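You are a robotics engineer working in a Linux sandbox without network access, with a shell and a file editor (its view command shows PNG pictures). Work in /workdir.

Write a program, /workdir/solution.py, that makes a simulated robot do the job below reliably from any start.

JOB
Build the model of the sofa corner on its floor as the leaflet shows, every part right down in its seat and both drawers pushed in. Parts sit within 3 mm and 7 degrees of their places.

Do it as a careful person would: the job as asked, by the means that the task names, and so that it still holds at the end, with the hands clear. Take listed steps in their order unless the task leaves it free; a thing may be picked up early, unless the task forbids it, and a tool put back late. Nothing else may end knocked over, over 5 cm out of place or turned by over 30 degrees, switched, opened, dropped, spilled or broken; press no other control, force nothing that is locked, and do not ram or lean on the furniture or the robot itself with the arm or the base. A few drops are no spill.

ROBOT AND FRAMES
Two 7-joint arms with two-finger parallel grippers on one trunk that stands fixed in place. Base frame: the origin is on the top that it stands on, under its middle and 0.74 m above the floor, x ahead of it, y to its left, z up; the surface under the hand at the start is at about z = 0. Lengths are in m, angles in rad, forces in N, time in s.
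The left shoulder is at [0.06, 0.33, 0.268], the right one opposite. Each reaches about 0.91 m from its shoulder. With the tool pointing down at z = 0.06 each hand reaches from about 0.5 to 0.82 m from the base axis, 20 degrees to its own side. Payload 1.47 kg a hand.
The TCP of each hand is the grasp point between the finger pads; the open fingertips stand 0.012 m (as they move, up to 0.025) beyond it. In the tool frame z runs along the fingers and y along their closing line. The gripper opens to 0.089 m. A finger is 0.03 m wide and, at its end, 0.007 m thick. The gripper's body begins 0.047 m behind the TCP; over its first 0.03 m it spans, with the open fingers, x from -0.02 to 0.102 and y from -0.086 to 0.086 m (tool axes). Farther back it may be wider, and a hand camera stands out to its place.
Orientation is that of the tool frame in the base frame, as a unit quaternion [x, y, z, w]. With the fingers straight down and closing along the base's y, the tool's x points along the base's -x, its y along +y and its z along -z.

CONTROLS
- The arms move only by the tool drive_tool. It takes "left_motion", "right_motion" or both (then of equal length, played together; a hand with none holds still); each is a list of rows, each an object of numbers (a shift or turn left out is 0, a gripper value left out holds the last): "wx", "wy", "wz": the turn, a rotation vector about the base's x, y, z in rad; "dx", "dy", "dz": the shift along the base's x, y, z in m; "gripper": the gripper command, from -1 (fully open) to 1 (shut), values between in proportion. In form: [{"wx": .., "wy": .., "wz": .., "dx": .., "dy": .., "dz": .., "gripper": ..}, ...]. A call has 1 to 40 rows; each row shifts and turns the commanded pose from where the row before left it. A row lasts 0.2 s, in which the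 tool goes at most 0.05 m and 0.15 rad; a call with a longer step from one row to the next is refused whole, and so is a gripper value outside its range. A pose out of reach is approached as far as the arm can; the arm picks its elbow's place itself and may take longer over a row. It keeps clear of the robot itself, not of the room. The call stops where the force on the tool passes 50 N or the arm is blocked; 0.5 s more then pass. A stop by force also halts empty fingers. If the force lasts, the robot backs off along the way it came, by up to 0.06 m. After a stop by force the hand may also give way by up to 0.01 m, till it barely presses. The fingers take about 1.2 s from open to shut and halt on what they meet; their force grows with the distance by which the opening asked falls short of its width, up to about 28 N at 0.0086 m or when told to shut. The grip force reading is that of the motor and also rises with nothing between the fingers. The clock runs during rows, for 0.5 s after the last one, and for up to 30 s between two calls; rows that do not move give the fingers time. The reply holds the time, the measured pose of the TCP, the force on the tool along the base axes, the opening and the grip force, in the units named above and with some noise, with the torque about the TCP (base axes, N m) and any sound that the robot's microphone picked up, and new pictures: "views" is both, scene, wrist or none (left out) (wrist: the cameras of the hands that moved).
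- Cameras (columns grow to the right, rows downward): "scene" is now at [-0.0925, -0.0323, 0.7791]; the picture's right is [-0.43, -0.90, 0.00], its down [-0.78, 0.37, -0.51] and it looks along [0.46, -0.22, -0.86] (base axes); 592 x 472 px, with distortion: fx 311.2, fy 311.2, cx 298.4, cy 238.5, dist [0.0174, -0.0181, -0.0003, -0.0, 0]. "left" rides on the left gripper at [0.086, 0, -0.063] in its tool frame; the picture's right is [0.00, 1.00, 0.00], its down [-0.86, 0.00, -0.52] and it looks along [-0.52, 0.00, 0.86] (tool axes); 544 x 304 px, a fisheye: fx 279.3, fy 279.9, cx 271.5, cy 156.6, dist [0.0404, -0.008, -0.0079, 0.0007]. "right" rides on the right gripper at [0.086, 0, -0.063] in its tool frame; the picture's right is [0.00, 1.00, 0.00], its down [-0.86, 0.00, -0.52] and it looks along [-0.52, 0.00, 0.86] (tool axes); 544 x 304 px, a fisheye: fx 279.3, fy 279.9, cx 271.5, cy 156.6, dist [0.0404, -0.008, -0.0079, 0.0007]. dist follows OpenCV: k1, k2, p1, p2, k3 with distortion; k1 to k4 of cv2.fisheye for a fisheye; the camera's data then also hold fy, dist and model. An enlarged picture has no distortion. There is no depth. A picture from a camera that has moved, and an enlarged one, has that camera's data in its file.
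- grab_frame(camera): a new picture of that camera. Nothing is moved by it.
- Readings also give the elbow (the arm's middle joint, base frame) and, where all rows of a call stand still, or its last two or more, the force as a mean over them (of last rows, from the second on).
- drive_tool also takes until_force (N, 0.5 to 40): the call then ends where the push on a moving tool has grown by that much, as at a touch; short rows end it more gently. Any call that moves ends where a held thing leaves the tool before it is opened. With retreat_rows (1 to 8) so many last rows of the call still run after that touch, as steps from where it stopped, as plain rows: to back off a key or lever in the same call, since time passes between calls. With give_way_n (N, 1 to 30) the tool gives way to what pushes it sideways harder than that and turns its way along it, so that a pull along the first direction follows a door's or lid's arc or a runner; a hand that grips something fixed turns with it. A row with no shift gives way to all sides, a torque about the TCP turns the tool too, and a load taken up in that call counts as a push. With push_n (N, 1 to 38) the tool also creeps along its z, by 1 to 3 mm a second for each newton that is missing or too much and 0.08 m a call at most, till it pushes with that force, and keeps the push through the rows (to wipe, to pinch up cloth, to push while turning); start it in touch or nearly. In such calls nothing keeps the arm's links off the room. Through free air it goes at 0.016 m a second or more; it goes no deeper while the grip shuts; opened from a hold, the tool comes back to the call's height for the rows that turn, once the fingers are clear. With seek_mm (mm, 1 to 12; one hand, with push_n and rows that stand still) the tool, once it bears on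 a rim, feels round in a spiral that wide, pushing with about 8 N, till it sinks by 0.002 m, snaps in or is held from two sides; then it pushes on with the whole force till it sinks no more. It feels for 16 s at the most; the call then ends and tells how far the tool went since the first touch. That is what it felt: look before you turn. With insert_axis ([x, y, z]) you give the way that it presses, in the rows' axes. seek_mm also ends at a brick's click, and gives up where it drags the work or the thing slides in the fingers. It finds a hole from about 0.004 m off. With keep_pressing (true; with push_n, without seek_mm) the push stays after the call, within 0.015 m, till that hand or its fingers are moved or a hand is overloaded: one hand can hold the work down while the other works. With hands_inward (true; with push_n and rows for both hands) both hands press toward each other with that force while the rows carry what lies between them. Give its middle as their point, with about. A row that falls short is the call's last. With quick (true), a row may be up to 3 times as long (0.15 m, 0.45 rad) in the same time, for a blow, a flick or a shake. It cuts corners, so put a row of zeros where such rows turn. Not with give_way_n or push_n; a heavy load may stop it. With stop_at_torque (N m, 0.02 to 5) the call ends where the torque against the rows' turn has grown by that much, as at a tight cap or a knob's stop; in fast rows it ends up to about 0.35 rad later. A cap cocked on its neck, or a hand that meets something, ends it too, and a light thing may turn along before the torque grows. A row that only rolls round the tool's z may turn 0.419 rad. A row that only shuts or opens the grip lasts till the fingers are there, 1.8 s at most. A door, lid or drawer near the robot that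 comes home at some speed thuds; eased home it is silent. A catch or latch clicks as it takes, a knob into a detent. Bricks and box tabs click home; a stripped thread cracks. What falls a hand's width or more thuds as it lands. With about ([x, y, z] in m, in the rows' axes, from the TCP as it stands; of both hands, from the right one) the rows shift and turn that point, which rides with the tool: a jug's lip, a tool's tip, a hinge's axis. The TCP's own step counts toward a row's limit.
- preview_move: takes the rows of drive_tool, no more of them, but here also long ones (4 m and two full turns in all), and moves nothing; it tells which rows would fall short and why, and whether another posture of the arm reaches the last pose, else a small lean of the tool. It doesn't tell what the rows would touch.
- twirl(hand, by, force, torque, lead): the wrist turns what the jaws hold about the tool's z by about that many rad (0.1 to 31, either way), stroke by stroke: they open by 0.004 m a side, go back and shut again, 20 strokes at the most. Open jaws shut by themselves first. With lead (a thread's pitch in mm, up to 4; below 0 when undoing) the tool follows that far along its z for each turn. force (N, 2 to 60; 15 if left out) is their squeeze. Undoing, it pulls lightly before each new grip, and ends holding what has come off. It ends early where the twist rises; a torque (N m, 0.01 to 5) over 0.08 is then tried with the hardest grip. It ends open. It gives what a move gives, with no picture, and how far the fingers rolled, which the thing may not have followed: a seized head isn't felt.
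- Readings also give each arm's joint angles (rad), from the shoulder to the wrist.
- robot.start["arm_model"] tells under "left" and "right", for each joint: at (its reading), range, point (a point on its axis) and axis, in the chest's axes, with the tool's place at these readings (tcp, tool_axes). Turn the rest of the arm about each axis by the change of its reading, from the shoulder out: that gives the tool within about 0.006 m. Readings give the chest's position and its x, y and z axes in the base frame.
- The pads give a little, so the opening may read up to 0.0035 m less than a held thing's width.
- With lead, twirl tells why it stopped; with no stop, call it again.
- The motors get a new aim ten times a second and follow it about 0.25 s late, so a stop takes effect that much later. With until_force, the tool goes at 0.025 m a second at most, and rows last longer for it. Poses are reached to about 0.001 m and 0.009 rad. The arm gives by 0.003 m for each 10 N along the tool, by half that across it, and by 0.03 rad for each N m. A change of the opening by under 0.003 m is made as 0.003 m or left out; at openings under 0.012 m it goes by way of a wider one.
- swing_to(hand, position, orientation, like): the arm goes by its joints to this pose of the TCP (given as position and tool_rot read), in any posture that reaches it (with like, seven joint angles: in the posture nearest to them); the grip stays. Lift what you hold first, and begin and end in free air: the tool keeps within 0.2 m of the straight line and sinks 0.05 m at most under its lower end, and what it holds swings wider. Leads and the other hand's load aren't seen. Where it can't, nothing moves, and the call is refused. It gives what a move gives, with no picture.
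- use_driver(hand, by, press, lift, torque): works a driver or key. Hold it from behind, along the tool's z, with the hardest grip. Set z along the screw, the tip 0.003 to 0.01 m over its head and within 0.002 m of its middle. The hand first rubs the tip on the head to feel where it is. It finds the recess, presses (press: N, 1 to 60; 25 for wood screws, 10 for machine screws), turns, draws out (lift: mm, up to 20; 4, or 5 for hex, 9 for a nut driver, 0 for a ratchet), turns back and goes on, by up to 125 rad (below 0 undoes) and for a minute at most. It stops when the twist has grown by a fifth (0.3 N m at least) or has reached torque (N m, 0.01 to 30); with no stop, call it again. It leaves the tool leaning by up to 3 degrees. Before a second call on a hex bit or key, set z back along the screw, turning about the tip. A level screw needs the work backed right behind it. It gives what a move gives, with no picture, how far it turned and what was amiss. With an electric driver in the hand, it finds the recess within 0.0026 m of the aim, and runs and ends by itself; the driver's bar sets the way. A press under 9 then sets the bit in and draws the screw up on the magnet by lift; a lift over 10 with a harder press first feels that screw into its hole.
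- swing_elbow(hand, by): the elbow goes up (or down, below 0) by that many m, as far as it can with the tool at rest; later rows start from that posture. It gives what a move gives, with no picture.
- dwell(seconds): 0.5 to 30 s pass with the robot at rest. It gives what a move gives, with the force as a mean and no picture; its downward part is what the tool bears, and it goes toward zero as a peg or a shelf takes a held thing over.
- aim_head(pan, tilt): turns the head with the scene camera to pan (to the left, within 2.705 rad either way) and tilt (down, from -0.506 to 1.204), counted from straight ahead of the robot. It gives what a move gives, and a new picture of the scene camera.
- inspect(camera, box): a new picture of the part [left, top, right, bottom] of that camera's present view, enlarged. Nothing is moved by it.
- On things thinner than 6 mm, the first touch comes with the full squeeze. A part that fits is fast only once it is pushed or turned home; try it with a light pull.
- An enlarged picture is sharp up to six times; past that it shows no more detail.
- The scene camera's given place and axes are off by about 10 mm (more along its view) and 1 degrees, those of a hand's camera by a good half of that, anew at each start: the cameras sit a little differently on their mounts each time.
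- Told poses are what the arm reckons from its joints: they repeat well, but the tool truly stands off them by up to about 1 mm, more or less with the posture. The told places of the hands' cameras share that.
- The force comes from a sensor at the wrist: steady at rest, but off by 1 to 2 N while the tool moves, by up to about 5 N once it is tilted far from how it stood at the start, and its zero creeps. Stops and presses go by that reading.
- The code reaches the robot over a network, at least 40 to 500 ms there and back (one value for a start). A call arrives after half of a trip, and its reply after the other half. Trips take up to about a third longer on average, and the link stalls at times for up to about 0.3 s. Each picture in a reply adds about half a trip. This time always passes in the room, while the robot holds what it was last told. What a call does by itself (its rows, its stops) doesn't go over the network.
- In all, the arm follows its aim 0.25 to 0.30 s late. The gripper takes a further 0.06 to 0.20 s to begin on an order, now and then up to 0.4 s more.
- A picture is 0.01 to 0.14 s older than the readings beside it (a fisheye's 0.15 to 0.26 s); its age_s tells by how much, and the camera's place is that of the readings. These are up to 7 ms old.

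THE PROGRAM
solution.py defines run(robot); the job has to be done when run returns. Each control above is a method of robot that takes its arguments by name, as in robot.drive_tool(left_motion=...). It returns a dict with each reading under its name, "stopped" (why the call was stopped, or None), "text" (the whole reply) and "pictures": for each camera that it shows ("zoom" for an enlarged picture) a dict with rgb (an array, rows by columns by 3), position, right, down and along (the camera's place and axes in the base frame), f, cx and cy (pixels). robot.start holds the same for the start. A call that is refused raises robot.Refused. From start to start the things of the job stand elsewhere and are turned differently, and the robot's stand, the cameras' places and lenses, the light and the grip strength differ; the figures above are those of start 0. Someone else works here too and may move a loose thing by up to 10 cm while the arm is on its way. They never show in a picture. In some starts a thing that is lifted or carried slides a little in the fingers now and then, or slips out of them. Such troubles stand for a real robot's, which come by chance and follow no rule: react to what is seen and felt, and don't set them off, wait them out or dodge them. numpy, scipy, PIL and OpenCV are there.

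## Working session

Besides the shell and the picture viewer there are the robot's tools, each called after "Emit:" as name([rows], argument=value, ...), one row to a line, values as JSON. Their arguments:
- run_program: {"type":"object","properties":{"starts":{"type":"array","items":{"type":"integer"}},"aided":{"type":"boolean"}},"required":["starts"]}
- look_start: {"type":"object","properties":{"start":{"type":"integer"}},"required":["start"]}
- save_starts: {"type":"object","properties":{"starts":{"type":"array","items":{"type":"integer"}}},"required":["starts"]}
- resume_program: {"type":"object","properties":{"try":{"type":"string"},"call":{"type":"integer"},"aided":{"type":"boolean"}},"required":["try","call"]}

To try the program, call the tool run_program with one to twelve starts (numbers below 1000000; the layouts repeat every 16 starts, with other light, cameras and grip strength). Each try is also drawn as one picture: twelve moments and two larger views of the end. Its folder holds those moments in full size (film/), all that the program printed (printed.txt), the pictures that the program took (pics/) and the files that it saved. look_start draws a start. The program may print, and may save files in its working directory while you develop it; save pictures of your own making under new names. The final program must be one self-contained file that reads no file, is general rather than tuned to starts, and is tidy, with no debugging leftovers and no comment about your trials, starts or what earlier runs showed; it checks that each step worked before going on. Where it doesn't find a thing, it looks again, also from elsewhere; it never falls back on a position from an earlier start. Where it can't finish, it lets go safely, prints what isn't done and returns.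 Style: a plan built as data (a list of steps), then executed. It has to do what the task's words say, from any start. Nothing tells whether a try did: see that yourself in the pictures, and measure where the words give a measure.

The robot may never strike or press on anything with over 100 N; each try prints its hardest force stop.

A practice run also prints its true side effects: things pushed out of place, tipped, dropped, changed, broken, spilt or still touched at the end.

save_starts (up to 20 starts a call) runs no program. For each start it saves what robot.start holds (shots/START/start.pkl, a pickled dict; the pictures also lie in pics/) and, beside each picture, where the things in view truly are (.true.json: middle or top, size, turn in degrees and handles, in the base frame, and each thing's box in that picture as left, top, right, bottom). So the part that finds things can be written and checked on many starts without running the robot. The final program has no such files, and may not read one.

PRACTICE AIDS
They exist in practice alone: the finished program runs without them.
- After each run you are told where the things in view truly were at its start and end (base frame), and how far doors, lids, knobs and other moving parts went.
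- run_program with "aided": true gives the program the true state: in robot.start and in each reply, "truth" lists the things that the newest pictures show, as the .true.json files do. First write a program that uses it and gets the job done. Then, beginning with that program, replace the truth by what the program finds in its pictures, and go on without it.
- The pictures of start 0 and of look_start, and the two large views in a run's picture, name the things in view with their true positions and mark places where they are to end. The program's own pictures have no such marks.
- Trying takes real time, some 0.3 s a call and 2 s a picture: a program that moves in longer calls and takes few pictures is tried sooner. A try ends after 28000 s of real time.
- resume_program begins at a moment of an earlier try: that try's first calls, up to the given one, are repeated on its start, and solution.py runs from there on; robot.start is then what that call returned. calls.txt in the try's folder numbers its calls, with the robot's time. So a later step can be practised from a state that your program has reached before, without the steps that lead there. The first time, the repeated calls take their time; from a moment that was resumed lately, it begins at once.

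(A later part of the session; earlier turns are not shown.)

```bash
cd /workdir; cat src/a_geometry.py src/b_space.py src/d_parts.py
```

```text
import functools
import itertools
from dataclasses import dataclass

import cv2
import numpy as np
from scipy.optimize import least_squares
from scipy.sparse.csgraph import shortest_path
from scipy.spatial import ConvexHull
from scipy.spatial.transform import Rotation

MM = 1e-3
DEG = np.pi / 180
BOTH = (-1, 1)
UP = np.array([0.0, 0.0, 1.0])
inv = np.linalg.inv
norm = np.linalg.norm


# ---------------------------------------------------------------------------
# Frames: 4 x 4 matrices
# ---------------------------------------------------------------------------

def frame(position=(0, 0, 0), turn=(0, 0, 0)):
    """A frame from its origin and a rotation vector or matrix."""
    T = np.eye(4)
    T[:3, 3] = position
    T[:3, :3] = turn if np.ndim(turn) == 2 else Rotation.from_rotvec(turn).as_matrix()
    return T


def upright(x, y, z=0.0, yaw=0.0):
    return frame((x, y, z), (0, 0, yaw))


def twist(v):
    return frame(v[:3], v[3:])


def turn_of(T):
    return Rotation.from_matrix(T[:3, :3]).as_rotvec()


def yaw_of(T):
    return np.arctan2(T[1, 0] - T[0, 1], T[0, 0] + T[1, 1])


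def apply(T, points):
    return np.asarray(points) @ T[:3, :3].T + T[:3, 3]


def shifted(T, step):
    return frame(step) @ T


def raised(T, height):
    return shifted(T, (0, 0, height))


def unit(v):
    return v / np.maximum(norm(v, axis=-1, keepdims=True), 1e-12)


def dot(a, b):
    return (a * b).sum(-1)


def wrap(angle):
    return (angle + np.pi) % (2 * np.pi) - np.pi


# ---------------------------------------------------------------------------
# Shapes: convex solids and outlines on their faces (sizes in mm)
# ---------------------------------------------------------------------------

OUTLINE, CREASE, HOLE = range(3)


class Solid:
    """A convex body with its faces and edges."""

    def __init__(self, points, creases=True, outlined=True):
        points = np.asarray(points, float) * MM
        hull = ConvexHull(points)
        normals = hull.equations[:, :3]
        one, two = np.repeat(np.arange(len(normals)), 3), hull.neighbors.ravel()
        bend = dot(normals[one], normals[two])
        keep = (one < two) & (bend < 1 - 1e-8) & outlined
        self.corners = points[hull.vertices]
        self.planes = np.unique(hull.equations.round(7), axis=0)
        self.edges = np.stack([points[hull.simplices[:, [1, 2, 0]].ravel()],
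                               points[hull.simplices[:, [2, 0, 1]].ravel()],
                               normals[one], normals[two]], 1)[keep]
        self.sharp = (bend < 0.5)[keep] & creases

    def blocks(self, eye, ends):
        """Which of the lines from the eye to these points pass through the body."""
        height = self.planes[:, :3] @ eye + self.planes[:, 3]
        rate = (ends - eye) @ self.planes[:, :3].T
        at = -height / np.where(np.abs(rate) < 1e-12, 1e-12, rate)
        enter = np.where(rate < 0, at, 0).max(1)
        return np.maximum(enter, 0) < np.minimum(np.where(rate >= 0, at, 1).min(1), 1)


def box(x, y, z, rounded=0.0, **looks):
    """A box over the ranges x, y and z."""
    low, high = np.array([x, y, z], float).T
    corners = np.array(list(itertools.product(*zip(low + rounded, high - rounded))))
    if not rounded:
        return Solid(corners, **looks)
    octant = unit(np.array([v for v in itertools.product(range(4), repeat=3) if sum(v) == 3], float))
    signs = np.sign(corners - (low + high) / 2)
    return Solid((corners[:, None] + rounded * signs[:, None] * octant).reshape(-1, 3), False)


def circle(x, y, z, radius, sides=32):
    angles = np.arange(sides) * 2 * np.pi / sides
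    return np.c_[x + radius * np.cos(angles), y + radius * np.sin(angles), np.full(sides, z)]


def rectangle(x, y, z, width, depth):
    return [(x + i * width / 2, y + j * depth / 2, z) for i, j in ((-1, -1), (1, -1), (1, 1), (-1, 1))]


def turned(profile, x=0.0, y=0.0, sides=32, creases=False, **looks):
    """A convex body of revolution from (height, radius) pairs."""
    return Solid(np.vstack([circle(x, y, z, r, sides) for z, r in profile]), creases, **looks)


def span(size, middle=0.0):
    return middle - size / 2, middle + size / 2


class Shape:
    """Solids, with dark holes and other outlines on their faces (corners counter-clockwise, seen from outside)."""

    def __init__(self, solids, holes=(), marks=()):
        self.solids, self.holes = solids, holes
        edges = [s.edges for s in solids]
        kinds = [np.where(s.sharp, CREASE, OUTLINE) for s in solids]
        for outline, kind in [(hole, HOLE) for hole in holes] + [(mark, CREASE) for mark in marks]:
            ring = np.asarray(outline, float) * MM
            normal = np.tile(unit(np.cross(ring[1] - ring[0], ring[2] - ring[1])), (len(ring), 1))
            edges.append(np.stack([ring, np.roll(ring, -1, 0), normal, normal], 1))
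            kinds.append(np.full(len(ring), kind))
        self.edges, self.kinds = np.concatenate(edges), np.concatenate(kinds)
        self.corners = np.vstack([s.corners for s in solids])
        self.low, self.high = self.corners.min(0), self.corners.max(0)
        self.middle = (self.low + self.high) / 2
        self.radius = norm(self.corners - self.middle, axis=1).max()

    def blocks(self, eye, ends):
        hit = np.zeros(len(ends), bool)
        along = unit(ends - eye)
        near = norm(np.cross(self.middle - eye, along), axis=1) < self.radius
        if near.any():
            for solid in self.solids:
                hit[near] |= solid.blocks(eye, ends[near])
        return hit

    def contour(self, eye, step):
        """Points on the edges that the eye sees, with outward direction, share of length and kind."""
        a, b, one, two = self.edges.transpose(1, 0, 2)
        sight = unit(eye - a)
        faces = np.array([dot(sight, one), dot(sight, two)])
        rim = (faces[0] > 0) != (faces[1] > 0)
        seen = rim | ((faces.min(0) > 0.12) & (self.kinds != OUTLINE))
        across = np.cross(b - a, sight)[seen]
        kind = np.where(rim, OUTLINE, self.kinds)[seen]
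        outward = unit(across) * np.where((kind == HOLE) | (dot(across, (one + two)[seen]) > 0), 1, -1)[:, None]
        length = norm(across, axis=1) / step
        count = np.maximum(1, np.round(length)).astype(int)
        index = np.repeat(np.arange(len(count)), count)
        part = (np.arange(len(index)) - np.repeat(np.cumsum(count) - count, count) + 0.5) / count[index]
        points = a[seen][index] + part[:, None] * (b - a)[seen][index]
        outward, kind, share = outward[index], kind[index], (length / count)[index]
        ray = unit(points - eye)
        probe = points + np.where(kind[:, None] == OUTLINE, 0.3 * MM * outward + 4 * MM * ray, -0.6 * MM * ray)
        keep = share > 0.04
        keep[keep] = ~self.blocks(eye, probe[keep])
        return points[keep], outward[keep], share[keep], kind[keep]


# ---------------------------------------------------------------------------
# Room taken up by things: blocks with round edges, each a 5 x 3 array of
# middle, three half sides and radius
# ---------------------------------------------------------------------------

def block(x, y, z, radius=0.0):
    """A block over the ranges x, y and z (mm)."""
    low, high = np.sort([x, y, z], axis=1).T * MM
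    return np.vstack([(low + high) / 2, np.diag((high - low) / 2 - radius * MM), [radius * MM, 0, 0]])


def capsule(a, b, radius):
    a, b = np.broadcast_arrays(np.asarray(a, float), b)
    return np.stack([(a + b) / 2, (b - a) / 2, 0 * a, 0 * a, 0 * a + (radius, 0, 0)], -2)


def carried(T, blocks):
    """The blocks at one frame, or at each of many."""
    moved = np.asarray(blocks) @ np.swapaxes(T[..., None, :3, :3], -1, -2)
    moved[..., 0, :] += T[..., None, :3, 3]
    moved[..., 4, :] = np.asarray(blocks)[..., 4, :]
    return moved


def as_cover(blocks):
    """The blocks as things that hide what lies behind them: (shape, pose) pairs."""
    signs = np.array(list(itertools.product(BOTH, repeat=3)))
    ball = unit(np.array([v for v in itertools.product((-1, 0, 1), repeat=3) if any(v)], float))
    clouds = [(b[0] + signs @ b[1:4])[:, None] + 1.05 * b[4, 0] * ball for b in blocks]
    return [(Shape([Solid(np.unique(cloud.reshape(-1, 3) / MM, axis=0), outlined=False)]), np.eye(4)) for cloud in clouds]


def nearest(blocks, points):
    """The points of the blocks' cores that are nearest to these."""
    middle, sides = blocks[..., 0, :], blocks[..., 1:4, :]
    share = np.einsum("...ij,...j->...i", sides, points - middle) / (dot(sides, sides) + 1e-12)
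    return middle + np.einsum("...i,...ij->...j", np.clip(share, -1, 1), sides)


def clearance(blocks, others, far=0.03):
    """For each set of blocks the least gap to the others, up to far; below 0 where they meet."""
    flat = blocks.reshape(-1, 5, 3)
    gaps = np.full(len(flat), far)
    extent = np.abs(flat[:, 1:4]).sum(1) + flat[:, 4, :1] + far
    low, high = (flat[:, 0] - extent).T.copy(), (flat[:, 0] + extent).T.copy()
    for other in others:
        size = np.abs(other[1:4]).sum(0) + other[4, 0]
        near = np.flatnonzero((low < (other[0] + size)[:, None]).all(0) & (high > (other[0] - size)[:, None]).all(0))
        if not len(near):
            continue
        a = flat[near]
        here = a[:, 0]
        for _ in range(4):
            there = nearest(other, here)
            here = nearest(a, there)
        sides = np.concatenate([a[:, 1:4], np.broadcast_to(other[1:4], (len(a), 3, 3))], 1)
        axes = unit(np.concatenate([sides, (here - there)[:, None]], 1).round(7))
        apart = np.abs(dot(axes, (a[:, 0] - other[0])[:, None])) - np.abs(axes @ sides.transpose(0, 2, 1)).sum(2)
        apart = np.where(dot(axes, axes) > 0.5, apart, -far).max(1)
        gaps[near] = np.minimum(gaps[near], apart - a[:, 4, 0] - other[4, 0])
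    return gaps.reshape(blocks.shape[:-2]).min(-1)


# ---------------------------------------------------------------------------
# The hand and the arm
# ---------------------------------------------------------------------------

OPEN = 0.0888
DOWN = frame(turn=(0, np.pi, 0))


def fingertip(gap):
    """How far the fingertips stand beyond the TCP."""
    return np.sqrt(0.0575 ** 2 - (gap / 2 - 0.008) ** 2) - 0.0326


def finger_ranges(gap):
    inner, tip = gap / 2 / MM, fingertip(gap) / MM
    return [((-x, x), sorted((side * y0, side * y1)), z) for side in (-1, 1) for x, y0, y1, z in (
        (16, inner, inner + 7, (tip - 38, tip)),
        (8, inner + 7, inner + 14, (tip - 38, tip - 10)),
        (16, inner, inner + 28, (-55, tip - 36)))]


def hand_blocks(gap):
    """Fingers, knuckles, body and camera in the tool frame."""
    return np.array([block(*ranges) for ranges in finger_ranges(gap)] + [
        block((-9, 9), span(0.78 * gap / MM + 105), (-105, fingertip(gap) / MM - 55), 8),
        block((-21, 30), (-50.5, 50.5), (-105, -46.5), 6),
        block((-40, 40), (-55, 55), (-160, -75), 25),
        block((-62, -30), (-25, 25), (-115, -72), 5),
        capsule((0.03, 0, -0.13), (0.08, 0, -0.075), 0.01),
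        block((68, 104), (-16, 16), (-82, -45), 4)])


class Chain:
    """The joints of one arm. All methods take many postures at once."""

    def __init__(self, model, chest):
        self.zero = np.array(model["at"])
        self.low, self.high = np.array(model["range"]).T
        self.points = apply(chest, model["point"])
        self.axes = unit(np.array(model["axis"]) @ chest[:3, :3].T)
        self.tool = chest @ frame(model["tcp"], Rotation.from_matrix(np.array(model["tool_axes"]).T).as_matrix())
        self.cross = np.cross(np.eye(3), self.axes[:, None])
        self.foot = self.points[0] * (1, 1, 0)
        self.sense = np.sign(self.axes[0, 2])

    def forward(self, q):
        """Tool frames, and the joints' points and axes."""
        q = np.atleast_2d(q) - self.zero
        turns = (np.eye(3) + np.sin(q)[..., None, None] * self.cross
                 + (1 - np.cos(q))[..., None, None] * (self.cross @ self.cross))
        T = np.tile(np.eye(4), (len(q), 1, 1))
        points, axes = np.empty((2, len(q), 7, 3))
        for i in range(7):
            points[:, i] = T[:, :3, :3] @ self.points[i] + T[:, :3, 3]
            axes[:, i] = T[:, :3, :3] @ self.axes[i]
            T[:, :3, :3] = T[:, :3, :3] @ turns[:, i]
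            T[:, :3, 3] = points[:, i] - T[:, :3, :3] @ self.points[i]
        return T @ self.tool, points, axes

    def solve(self, goals, q, rounds):
        """Postures for these tool frames, reached from q by the least motion, and what they miss by."""
        for _ in range(rounds):
            T, points, axes = self.forward(q)
            turn = Rotation.from_matrix(goals[:, :3, :3] @ T[:, :3, :3].transpose(0, 2, 1)).as_rotvec()
            miss = np.c_[goals[:, :3, 3] - T[:, :3, 3], 0.25 * turn]
            rates = np.concatenate([np.cross(axes, T[:, None, :3, 3] - points), 0.25 * axes], 2)
            step = (rates @ np.linalg.solve(rates.transpose(0, 2, 1) @ rates + 2e-4 * np.eye(6), miss[..., None]))[..., 0]
            q = q + step / np.maximum(1, np.abs(step).max(1, keepdims=True) / 0.5)
        return q, norm(miss, axis=1)

    def follow(self, paths, q):
        """The postures along paths of tool frames, and the most that each path is missed by."""
        q = np.broadcast_to(q, (len(paths), 7))
        postures, worst = [], np.zeros(len(paths))
        for goals in paths.transpose(1, 0, 2, 3):
            q, miss = self.solve(goals, q, 3)
            postures.append(q)
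            worst = np.maximum(worst, miss)
        return np.stack(postures, 1), worst

    def leeway(self, q):
        return np.minimum(q - self.low, self.high - q).min(-1)

    def poised(self, bearing, roll=0.0):
        """The posture with the elbow up and the tool high and pointing down, toward this bearing."""
        return np.stack(np.broadcast_arrays(self.sense * bearing, -0.1, 0.0, 1.85, 0.0, 1.39, roll), -1)

    def above(self, tools):
        """The poised posture with the bearing and the yaw of a tool frame, or of each of many."""
        where = tools[..., :3, 3] - self.foot
        bearing = np.arctan2(where[..., 1], where[..., 0])
        yaw = np.arctan2(tools[..., 1, 0] + tools[..., 0, 1], tools[..., 0, 0] - tools[..., 1, 1])
        bearing = np.clip(bearing, -1.5, 1.5)
        return self.poised(bearing, np.clip(self.sense * wrap(bearing - yaw), -2.9, 2.9))

    def links(self, q):
        """Blocks of the column and upper arm (four), and of the elbow, forearm and wrist."""
        T, points, axes = self.forward(q)
        shoulder, bend, elbow, wrist, roll = points[:, [0, 2, 3, 4, 6]].transpose(1, 0, 2)
        forearm = wrist + 0.2 * axes[:, 4] * np.sign(dot(axes[:, 4], elbow - wrist))[:, None]
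        motor, crank = shoulder + self.sense * 0.08 * axes[:, 1], elbow - self.sense * 0.08 * axes[:, 3]
        return np.stack([capsule(self.foot, shoulder, 0.055),
                         capsule(motor, motor + 0.12 * unit(bend - shoulder), 0.055),
                         capsule(shoulder, motor, 0.055),
                         capsule(shoulder, bend, 0.052),
                         capsule(elbow, crank, 0.054),
                         capsule(crank, forearm + 0.7 * (crank - elbow), 0.048),
                         capsule(forearm, wrist, 0.052),
                         capsule(wrist - 0.04 * axes[:, 5], wrist + 0.04 * axes[:, 5], 0.05),
                         capsule(roll - 0.11 * T[:, :3, 2], roll, 0.045)], 1)


# ---------------------------------------------------------------------------
# The kit (mm). Each part has its origin in the middle of its underside,
# x to the right and y to the back as it stands in the model.
# ---------------------------------------------------------------------------

X, Y, Z = range(3)
ROUND = 0

# Colours as they differ from the table's: log red/green, log green/blue, log brightness.
BEECH, YELLOW, BRASS = (0.08, 0.10, -0.15), (0.03, 0.80, 0.0), (0.11, 0.44, -0.2)
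GREY, BLUE, DARK, BLACK = (-0.07, -0.14, 0.1), (-0.2, -0.3, 0.1), (-0.05, -0.22, -0.9), (0.0, -0.07, -1.3)
GREEN, TEAL, BROWN = (-0.32, -0.06, 0.0), (-0.45, -0.16, -0.6), (0.11, -0.05, -0.55)


@dataclass(eq=False)
class Kind:
    name: str
    shape: Shape
    colours: tuple = ()
    grips: tuple = ()       # (closing axis, x, y and z range of what the pads can bear on)
    turns: int = 1          # in how many ways it can be turned on the spot and look the same
    falls: tuple = ()       # the sides that it readily comes to lie on
    perches: tuple = ()     # other sides that it can stand on
    mirrors: bool = False   # its sides mirror the table, so only upper faces show its colour

    def __post_init__(self):
        self.blocks = np.array([block(*np.c_[s.corners.min(0), s.corners.max(0)] / MM) for s in self.shape.solids])
        self.bulk = block(*np.c_[self.shape.low, self.shape.high] / MM)[None]
        self.rests = [np.eye(4)] + [self.lying_on(side) for side in (*self.falls, *self.perches)]

    def lying_on(self, side):
        """Its pose on the table, with that side down and its middle over the origin."""
        planes = ConvexHull(self.shape.corners).equations
        nearness = planes[:, :3] @ side / -(planes[:, :3] @ self.shape.middle + planes[:, 3])
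        down = unit(planes[nearness > nearness.max() * (1 - 1e-6), :3].mean(0))
        T = frame(turn=Rotation.align_vectors([-UP], [down])[0].as_matrix())
        return shifted(T, -np.r_[apply(T, self.shape.middle)[:2], apply(T, self.shape.corners)[:, 2].min()])


@dataclass(eq=False)
class Thing:
    kind: Kind
    pose: np.ndarray
    seated: bool = False
    doubt: bool = False     # its front and back were not clearly told apart

    @property
    def middle(self):
        return apply(self.pose, self.kind.shape.middle)

    @property
    def corners(self):
        return apply(self.pose, self.kind.shape.corners)

    @property
    def blocks(self):
        return carried(self.pose, self.kind.blocks)

    @property
    def coloured(self):
        """For each solid, the corners of what shows the part's colour."""
        clouds = [apply(self.pose, solid.corners) for solid in self.kind.shape.solids]
        return [c[c[:, 2] > c[:, 2].max() - 1 * MM] for c in clouds] if self.kind.mirrors else clouds


def cushion(name, size, axes, holes, **more):
    flat = [span(length - 6, middle) for length, middle in zip(size, (0, 0, size[2] / 2))]
    whole = [span(size[0]), span(size[1]), (0, size[2])]
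    grips = [(axis, *flat[:axis], whole[axis], *flat[axis + 1:]) for axis in axes]
    return Kind(name, Shape([box(*whole, rounded=4)], holes), [YELLOW], grips, **more)


def pin(x, y, foot, top, radius=3.0):
    return turned([(foot, radius), (top - 2, radius), (top, radius - 1.3)], x, y, 16)


def sockets(*places):
    return [circle(x, y, 0, 3.4, 12)[::-1] for x, y in places]


def on_front(outline):
    """An outline drawn on a level face, stood up so that it faces the front."""
    return np.array(outline)[:, [0, 2, 1]]


FRONT, REAR, LEFT, RIGHT, HEAD = (0, -1, 0), (0, 1, 0), (-1, 0, 0), (1, 0, 0), (0, 0, 1)
BASE_PINS = [(s * x, y) for s in BOTH for x, y in ((14.7, -8.2), (50.7, -8.2), (75.2, -19.2), (75.2, 2.8), (55, 21.2))]
BUTTONS = [on_front(circle(6.43 * k, z, -7.35, 1.95, 8)) for k in range(-9, 10, 2) for z in (24.9, 38.9)]

FLOOR = Kind("floor", Shape(
    [box((-150, 210), (-140, 80), (0, 30), outlined=False)],
    [circle(66 * i, 17 * j, 30, 4.45, 16) for i in BOTH for j in BOTH]
    + [rectangle(32 * i, -94, 30, 12.65, 48.6) for i in BOTH]
    + [rectangle(0, 66, 30, 200.9, 12.75), rectangle(152, 26, 30, 100.8, 40.7), circle(-120, 22, 30, 16.3)]))
LANDMARKS = Shape(FLOOR.shape.solids, FLOOR.shape.holes, [rectangle(30, -30, 30, 360, 220), rectangle(-1.4, -50, 30.4, 187, 164.2)])
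LEG = Kind("leg", Shape([turned([(0, 3.2), (1, 4.15), (10.6, 4.15)]), turned([(10.6, 4.4), (21.5, 6.5), (32.4, 6.5)]),
                         pin(0, 0, 32.4, 39, 3.5)]),
           [BEECH], [(X, span(13), span(4), (21.5, 32.4))], ROUND, falls=[FRONT])
BASE = Kind("base", Shape([box(span(167.8), span(57.8), (0, 16), rounded=3)] + [pin(x, y, 16, 23.8) for x, y in BASE_PINS],
                          sockets(*itertools.product((-66, 66), (-17, 17)))),
            [YELLOW], [(Y, span(162), span(57.8), (2.5, 13.5))], perches=[HEAD, LEFT, RIGHT])
PAD = cushion("pad", (63.8, 40.8, 13.9), (X, Y), sockets((-18, 0), (18, 0)), turns=2, falls=[HEAD], perches=[FRONT, REAR])
BACK = cushion("back", (167.8, 14.7, 50), (Y, Z), BUTTONS + sockets((-55, 0), (55, 0)),
               falls=[FRONT, REAR], perches=[LEFT, RIGHT])
ARMREST = cushion("armrest", (16.9, 40.8, 32.2), (X, Y, Z), sockets((0, -11), (0, 11)),
                  turns=2, falls=[RIGHT], perches=[FRONT, REAR, HEAD])
TRESTLE = Kind("trestle", Shape([box(span(12), span(48), (0, 12.5)), box(span(12), span(48), (34, 41.4)), pin(0, 0, 41.4, 50)]
                                + [box(span(12), span(4.9, 21.55 * s), (12.5, 34)) for s in BOTH]),
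               [GREY], [(Y, span(12), span(48), (0, 41.4)), (X, span(12), span(48), (34, 41.4))], 2,
               falls=[RIGHT], perches=[FRONT], mirrors=True)
TOP = Kind("table top", Shape([box(span(103.7), span(53.6), (0, 8.5))]),
           [GREEN], [(Y, span(103.7), span(53.6), (0, 8.5))], 2)
STAND = Kind("lamp stand", Shape([turned([(0, 16), (11.5, 16)], creases=True), turned([(82, 5.9), (100, 5.9)], creases=True),
                                  turned([(11.5, 11), (64, 6)], outlined=False), turned([(64, 6), (82, 4.5)], outlined=False),
                                  pin(0, 0, 100, 112)]),
             [BRASS], [(X, span(11.8), span(4), (82, 100)), (X, span(32), span(4), (0, 11.5))], ROUND, falls=[FRONT])
SHADE = Kind("lampshade", Shape([turned([(0, 18), (27, 17.1)], creases=True)], sockets((0, 0))),
             [GREY], [(X, span(35.5), span(4), (0, 27))], ROUND, falls=[FRONT, HEAD])
SIDEBOARD = Kind("sideboard", Shape([Solid(rectangle(0, 0, 0, 97.4, 37.4) + rectangle(0, 0, 1.3, 100, 40) + rectangle(0, 0, 77.4, 100, 40))],
                                    [circle(26, 0, 77.4, 7.5)] + [on_front(rectangle(24 * s, 56.5, -20, 44, 21)) for s in BOTH]),
                 [DARK, BLACK], [(Y, span(100), span(40), (0, 77.4)), (Z, span(100), span(40), (0, 77.4))],
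                 falls=[FRONT, REAR], perches=[LEFT, RIGHT])
VASE = Kind("vase", Shape([turned([(0, 6.7), (8.2, 6.7)]), turned([(8.2, 7), (13.6, 9.5), (23.8, 9.5), (30.5, 4.7)]),
                           turned([(30.5, 4.7), (36.8, 5.85)], creases=True)]),
            [TEAL], [(X, span(19), span(4), (13.6, 23.8))], ROUND, falls=[FRONT])
DRAWER = Kind("drawer", Shape([Solid([corner for y, less in ((-11, 0), (22, 0), (24, 4))
                                      for corner in on_front(rectangle(0, 9.85, y, 42.8 - less, 19.7 - less))]),
                               box(span(12), (-24, -11), (4.5, 15.3))]),
              [DARK], [(X, span(12), (-24, -11), (4.5, 15.3)), (X, span(42.8), (-11, 24), (0, 19.7)),
                       (Z, span(12), (-24, -11), (4.5, 15.3)), (Z, span(42.8), (-11, 24), (0, 19.7))], perches=[LEFT, RIGHT, REAR])
WINDOW = Kind("window", Shape([box(span(200), span(12), (0, 139))]),
              [GREY, BLUE], [(Y, span(200), span(12), (0, 139))], 2, perches=[FRONT])
WINDOW.rests[0] = upright(0, 0, 6.5 * MM)

WINDOW_RACK = Kind("window rack", Shape([box(span(220), span(40), (0, 16))]), [BROWN], turns=2)
LEG_RACK = Kind("leg rack", Shape([box(span(160), span(40), (0, 16))], [circle(20 * k, 0, 16, 4.9, 12) for k in (-3, -1, 1, 3)]),
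                [BROWN], turns=2)
LEAFLET = Kind("leaflet", Shape([Solid([(210 * s, y + t, z) for s in BOTH for y, z in ((0, 0), (151, 262)) for t in (0, 4)], False)]))
LEAFLET.blocks = np.vstack([carried(frame(turn=(-30 * DEG, 0, 0)), [block(span(432), (-6, 10), (0, 310))]),
                            [block(span(428), (-22, 175), (0, 12)), block(span(300), (80, 175), (0, 140))]])
```

```bash
cd /workdir; cat src/e_robot.py src/g_moves.py
```

```text
# ---------------------------------------------------------------------------
# The robot: arms, cameras and head
# ---------------------------------------------------------------------------

ROW_KEYS = ("dx", "dy", "dz", "wx", "wy", "wz")
CAMERA_PLACE = (0.086, 0.0, -0.063)
PARK_BEARING = 1.4
TRUNK = [capsule((0, 0, -0.05), (0, 0, 0.08), 0.052), block((-120, 66), (-26, 26), (40, 130), 5),
         capsule((0, 0, 0.1), (-0.135, 0, 0.6), 0.04)]


class Trouble(Exception):
    """Something went otherwise than planned."""


class Refusal(Trouble):
    """The robot would not carry out a call."""


class Lost(Trouble):
    """A part is not where it was thought to be."""

    def __init__(self, thing, how):
        super().__init__(f"the {thing.kind.name} {how}")
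        self.thing = thing


def step_between(a, b):
    return np.r_[b[:3, 3] - a[:3, 3], turn_of(b @ inv(a))]


def stepped(T, step):
    return frame(T[:3, 3] + step[:3], Rotation.from_rotvec(step[3:]).as_matrix() @ T[:3, :3])


def as_rows(frames):
    return [dict(zip(ROW_KEYS, map(float, step_between(a, b)))) for a, b in zip(frames, frames[1:])]


def paced(frames, pace):
    """Frames along the same way, spaced so that no row is longer than pace."""
    steps = np.array([step_between(a, b) for a, b in zip(frames, frames[1:])])
    rows = np.maximum(norm(steps[:, :3], axis=1) / pace, norm(steps[:, 3:], axis=1) / 0.13)
    marks = np.r_[0, np.cumsum(rows + 1e-9)]
    places = np.interp(np.linspace(0, marks[-1], int(np.ceil(marks[-1])) + 1), marks, np.arange(len(marks)))
    index = np.minimum(places.astype(int), len(steps) - 1)
    return [stepped(frames[i], (place - i) * steps[i]) for i, place in zip(index, places)]


def box_around(view, pixel, width, height):
    """A box of pixels about this one that lies within the picture."""
    half = np.minimum(np.array([width, height]) / 2, view.size / 2)
    middle = np.clip(pixel, half, view.size - half)
    return [int(round(v)) for v in (*(middle - half), *(middle + half))]


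class Arm:
    """One arm with its hand and camera. aim is the tool frame that it was last told."""

    def __init__(self, rig, name):
        start = rig.robot.start
        self.rig, self.name = rig, name
        self.chain = Chain(start["arm_model"][name], frame(start["chest position"], np.array(start["chest axes"]).T))
        self.parking = self.chain.poised(np.sign(self.chain.foot[1]) * PARK_BEARING)
        self.parked = False
        self.aim = self.tool
        self.lens = View(start["pictures"][name])
        self.mount = frame(CAMERA_PLACE, (inv(self.tool) @ self.lens.told)[:3, :3])
        self.fix, self.table_tint = np.eye(4), None
        self.offsets = []

    def read(self, key):
        return self.rig.reading[f"{self.name}_{key}"]

    @property
    def tool(self):
        return frame(self.read("position"), Rotation.from_quat(self.read("tool_rot")).as_matrix())

    @property
    def q(self):
        return np.array(self.read("joint angles"))

    @property
    def gap(self):
        return self.read("finger_gap")

    @property
    def force(self):
        return np.array(self.read("ft_force"))

    def play(self, rows, **options):
        """Run rows; returns why they were stopped, if they were."""
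        self.parked = False
        stopped = self.rig.call("drive_tool", **{f"{self.name}_motion": rows}, **options)["stopped"]
        for row in rows:
            self.aim = stepped(self.aim, np.array([row.get(key, 0.0) for key in ROW_KEYS]))
        lag = step_between(self.aim, self.tool)
        astray = stopped or "push_n" in options or norm(lag[:3]) > 3 * MM or norm(lag[3:]) > 0.03
        self.aim = stepped(self.aim, lag * (1.0 if astray else 0.2))
        return stopped

    def drive(self, *stretches, pace=0.045, rest=1, grip=None, **options):
        """Go along stretches of tool frames, with a halt between them; returns why it stopped short, if it did."""
        rows, at = [], self.aim
        for stretch in stretches:
            frames = paced([at, *np.reshape(stretch, (-1, 4, 4))], pace)
            if np.abs(frames[-1] - at).max() > 1e-4:
                rows += [{}] * bool(rows) + as_rows(frames)
            at = frames[-1]
        rows += [{}] * max(rest, not rows)
        if grip is not None:
            rows[0] = {**rows[0], "gripper": float(np.clip(1 - 2 * grip / OPEN, -1, 1))}
        for first in range(0, len(rows), 40):
            stopped = self.play(rows[first:first + 40], **options)
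            if stopped:
                return stopped
        return None

    def set_gap(self, gap):
        self.play([{"gripper": float(np.clip(1 - 2 * gap / OPEN, -1, 1))}])

    def can_follow(self, frames):
        """Whether the robot itself finds this way open."""
        reply = self.rig.call("preview_move", **{f"{self.name}_motion": as_rows([self.aim, *frames])})
        return "fall short" not in reply["text"]

    def swing(self, posture, splits=2):
        """Go to a posture by the joints, in shorter swings where the robot finds no way for a long one."""
        T = self.chain.forward(posture)[0][0]
        self.parked = False
        try:
            stopped = self.rig.call("swing_to", hand=self.name, position=T[:3, 3].tolist(), like=posture.tolist(),
                                    orientation=Rotation.from_matrix(T[:3, :3]).as_quat().tolist())["stopped"]
        except Refusal:
            if not splits:
                raise
            self.swing(self.chain.poised((self.q[0] + posture[0]) / 2 * self.chain.sense, (self.q[6] + posture[6]) / 2), splits - 1)
            return self.swing(posture, splits - 1)
        self.aim = self.tool
        if stopped:
            raise Trouble(f"the {self.name} arm was stopped: {stopped}")

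    def camera(self, tool):
        return tool @ self.mount @ self.fix

    def picture(self, middle, radius):
        """An enlarged picture from the hand that takes in a ball about this point."""
        local = apply(inv(self.camera(self.tool)), middle)
        width = np.clip(2 * self.lens.focal[0] * radius / norm(local), self.lens.size[0] / 6, self.lens.size[0] / 1.5)
        box = box_around(self.lens, self.lens.pixel(local), width, 40)
        picture = self.rig.call("inspect", camera=self.name, box=box)["pictures"]["zoom"]
        self.offsets.append(picture["position"] - apply(self.tool, CAMERA_PLACE))
        view = View({**picture, "position": picture["position"] - np.mean(self.offsets, 0)}, self.fix)
        view.tool = view.told @ inv(self.mount)
        view.cover = [(Shape([box_with_margin(r) for r in finger_ranges(self.gap)]), view.tool)]
        view.bounds[:, 1] = np.clip(view.centre[1] + view.focal[1] * np.array((-0.78, 0.68)), 0, view.size[1] - 1)
        return view

    def wide_picture(self):
        return self.picture(apply(self.camera(self.tool), (0, 0, 0.4)), 1.0)


def box_with_margin(ranges):
    x, y, z = np.array(ranges, float)
    return box(x + (-1, 1), y + (-0.3, 0.3), z + (-1, 0))


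class Rig:
    """The robot and its newest readings."""

    def __init__(self, robot):
        self.robot, self.reading = robot, robot.start
        self.arms = [Arm(self, "left"), Arm(self, "right")]
        self.head = View(robot.start["pictures"]["scene"])
        self.head_fix, self.table_tint = np.eye(4), None

    def call(self, control, **arguments):
        try:
            reply = getattr(self.robot, control)(**arguments)
        except self.robot.Refused as refusal:
            raise Refusal(f"{control} was refused: {refusal}") from refusal
        if "left_position" in reply:
            self.reading = reply
        return reply

    def other(self, arm):
        return self.arms[arm is self.arms[0]]

    def turn_head(self, pan, tilt):
        self.head = View(self.call("aim_head", pan=pan, tilt=tilt)["pictures"]["scene"], self.head_fix)
        return self.head

    def picture(self, middle, zoom):
        """An enlarged picture from the head."""
        box = box_around(self.head, self.head.project(middle), *self.head.size / zoom)
        return View(self.call("inspect", camera="scene", box=box)["pictures"]["zoom"], self.head_fix)


# ---------------------------------------------------------------------------
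# What stands on the table, and the arms' ways through it
# ---------------------------------------------------------------------------

TABLE = block((-500, 1500), (-1500, 1500), (-100, 0))
UNKNOWN_HEIGHT = 160    # mm: how tall things are taken to be until they are known
UPWARD, ACROSS, DOWNWARD = slice(0, 7), slice(6, 31), slice(30, 37)


def pointing_down(position, yaw, tilt=0.0):
    """A tool frame whose camera looks toward yaw; tilt raises its view."""
    return upright(*position, yaw) @ frame(turn=(0, -tilt, 0)) @ DOWN


def ways(foot, start, goal):
    """Paths from one tool frame to another, cheapest first: up, round the arm's foot at one height, and down."""
    along = np.r_[np.zeros(6), np.linspace(0, 1, 25), np.ones(6)]
    ends = np.array([start[:3, 3], goal[:3, 3]]) - foot
    bearing = np.interp(along, (0, 1), np.arctan2(ends[:, 1], ends[:, 0]))
    radius = np.interp(along, (0, 1), norm(ends[:, :2], axis=1))
    short = yaw_of(goal @ inv(start))
    options = []
    for turn in (short, short - np.copysign(2 * np.pi, short)):
        rest = turn_of(upright(0, 0, 0, -turn) @ goal @ inv(start))
        turns = Rotation.from_rotvec(np.outer(along, turn * UP)) * Rotation.from_rotvec(np.outer(along, rest))
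        path = np.tile(np.eye(4), (len(along), 1, 1))
        path[:, :3, :3] = turns.as_matrix() @ start[:3, :3]
        low, high = np.sort(ends[:, 2])
        levels = [(low + rise, 0.1 - rise / 4) for rise in (0, 0.03, 0.06, 0.11) if low + rise < high - 0.02]
        levels += [(high + rise, rise) for rise in (0, 0.025, 0.05, 0.09, 0.14, 0.21)]
        for (level, rise), bulge in itertools.product(levels, (0, 0.08, -0.08, 0.16)):
            r = radius + bulge * np.sqrt(np.abs(np.sin(np.pi * along)))
            z = np.interp(np.arange(len(along)), (0, 6, 30, 36), (ends[0, 2], level, level, ends[1, 2]))
            path[:, :3, 3] = foot + np.c_[r * np.cos(bearing), r * np.sin(bearing), z]
            options.append((rise + 0.6 * abs(bulge) + 0.04 * abs(turn), path.copy()))
    return np.array([path for _, path in sorted(options, key=lambda option: option[0])])


class Room:
    """The things known to be on the table, and the blocks of what is only to be kept clear of."""

    def __init__(self, rig):
        self.things, self.bounds, self.fixtures = [], [], [TABLE, *TRUNK]
        self.fixtures += [capsule(arm.chain.foot, arm.chain.points[0], 0.058) for arm in rig.arms]
        self.wall, self.sides = 1500, (0, 0)

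    def of(self, kind):
        return [thing for thing in self.things if thing.kind is kind]

    def loose(self, kind):
        return [thing for thing in self.of(kind) if not thing.seated]

    @property
    def floor(self):
        return self.of(FLOOR)[0]

    def blocks(self, without=()):
        return [*self.fixtures, *self.bounds, *(b for t in self.things if t not in without for b in t.blocks)]

    def fence(self):
        """Keep clear of the wall, and of whatever stands to either side of the known things."""
        across = np.vstack([thing.corners for thing in self.things if not thing.seated])[:, 1] / MM
        self.sides = min(self.sides[0], across.min() - 65), max(self.sides[1], across.max() + 65)
        self.bounds = []
        for side in (-1500, self.sides[0]), (self.sides[1], 1500):
            self.bounds += [block((-100, self.wall), side, (0, UNKNOWN_HEIGHT)), block((self.wall - 150, self.wall), side, (0, 280))]

    def add_wall(self, leaflet):
        self.wall = apply(leaflet.pose, (0, 0.175, 0))[0] / MM
        self.fixtures.append(block((self.wall, 1500), (-1500, 1500), (0, 1500)))

    def cover(self, without=()):
        return [(t.kind.shape, t.pose) for t in self.things if t not in without]


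class Mover:
    """Plans and makes the arms' moves. One arm works while the other is parked."""

    def __init__(self, rig, room):
        self.rig, self.room = rig, room

    def robot_blocks(self, arm):
        """The parked arm, and this one's own column."""
        other = self.rig.other(arm)
        parked = np.vstack([other.chain.links(other.parking)[0],
                            carried(other.chain.forward(other.parking)[0][0], hand_blocks(OPEN))])
        parked[:, 4, 0] += 0.01
        return [*parked, capsule(arm.chain.foot, arm.chain.points[0], 0.066)]

    def obstacles(self, arm, without=()):
        return [*self.room.blocks(without), *self.robot_blocks(arm)]

    def arm_room(self, arm, q, obstacles):
        """The least of the links' clearance and of the joints' leeway (0.1 rad counting as 0.01 m)."""
        flat = q.reshape(-1, 7)
        links = clearance(arm.chain.links(flat)[:, 4:], obstacles) - 0.004
        return np.minimum(links, 0.1 * (arm.chain.leeway(flat) - 0.03)).reshape(q.shape[:-1])

    def routes(self, arm, start, q, goal, gap=OPEN, load=None):
        """The open paths to a tool frame with their last postures. load is a thing and its pose in the tool frame."""
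        obstacles = self.obstacles(arm, load[:1] if load else ())
        paths = ways(arm.chain.foot, start, goal)
        aside = np.minimum(*(norm(paths[..., :2, 3] - end[:2, 3], axis=2) for end in (start, goal)))
        need = np.full(aside.shape, 1 * MM)
        need[:, ACROSS] = np.minimum(3 * MM + 0.3 * aside[:, ACROSS], 12 * MM)
        room = clearance(carried(paths, hand_blocks(gap)), obstacles) - need
        room[:, :6] -= np.minimum(room[:, :1] - 1 * MM, 0)
        if load:
            cargo = carried(paths[:, 6:] @ load[1], load[0].kind.bulk)
            room[:, 6:] = np.minimum(room[:, 6:], clearance(cargo, obstacles) - need[:, 6:])
        paths = paths[room.min(1) >= 0]
        if not len(paths):
            return []
        postures, miss = arm.chain.follow(paths, q)
        room = self.arm_room(arm, postures, obstacles)
        good = (miss < 1 * MM) & (room[:, -1] >= 0) & (room.min(1) >= np.minimum(room[:, 0] - 2 * MM, 0))
        return list(zip(paths[good], postures[good, -1]))

    def go(self, arm, goal, gap=OPEN, load=None):
        """Bring the tool to a frame; False if there is no way."""
        self.park(self.rig.other(arm))
        for path, _ in self.routes(arm, arm.aim, arm.q, goal, gap, load)[:6]:
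            if arm.can_follow(path[1:]):
                stopped = arm.drive(path[UPWARD], path[ACROSS], path[DOWNWARD], rest=2, pace=0.03 if load else 0.045,
                                    grip=None if load else gap)
                if stopped:
                    raise Trouble(f"the {arm.name} arm was stopped: {stopped}")
                return True
        return False

    def rise(self, arm):
        """Bring the empty hand up to where it can swing."""
        high = arm.chain.forward(arm.chain.above(arm.aim))[0][0]
        climb = high[2, 3] - arm.aim[2, 3]
        if climb < 0.02:
            return
        if norm((arm.aim[:3, 3] - arm.chain.foot)[:2]) > 0.3 and arm.can_follow([raised(arm.aim, climb)]):
            arm.drive(raised(arm.aim, climb), rest=0)
        elif not self.go(arm, high, arm.gap):
            arm.drive(raised(shifted(arm.aim, -0.06 * arm.aim[:3, 2]), 0.08), rest=0)

    def approaches(self, arm, goal, gap):
        """The routes to a tool frame from the poised posture above it."""
        above = arm.chain.above(goal)
        return self.routes(arm, arm.chain.forward(above)[0][0], above, goal, gap)

    def visit(self, arm, goal, gap=OPEN):
        """Bring the empty hand to a tool frame from a fresh posture above it; False if there is no way."""
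        if not self.approaches(arm, goal, gap):
            return False
        self.park(self.rig.other(arm))
        self.rise(arm)
        arm.swing(arm.chain.above(goal))
        return self.go(arm, goal, gap)

    def line(self, arm, start, q, goal):
        """The posture at the end of a straight move, or None if the arm can't make it."""
        path = np.array(paced([start, goal], 0.02))
        postures, miss = arm.chain.follow(path[None], q)
        return postures[0, -1] if miss[0] < 1 * MM and self.arm_room(arm, postures, self.obstacles(arm)).min() >= 0 else None

    def park(self, arm):
        if not arm.parked:
            self.rise(arm)
            arm.swing(arm.parking)
            arm.parked = True

    def park_both(self):
        """Park first the arm that has less far to go."""
        for arm in sorted(self.rig.arms, key=lambda a: abs(a.q[0] - a.parking[0])):
            self.park(arm)

    @property
    def working_arms(self):
        return [arm for arm in self.rig.arms if arm.table_tint is not None]
```

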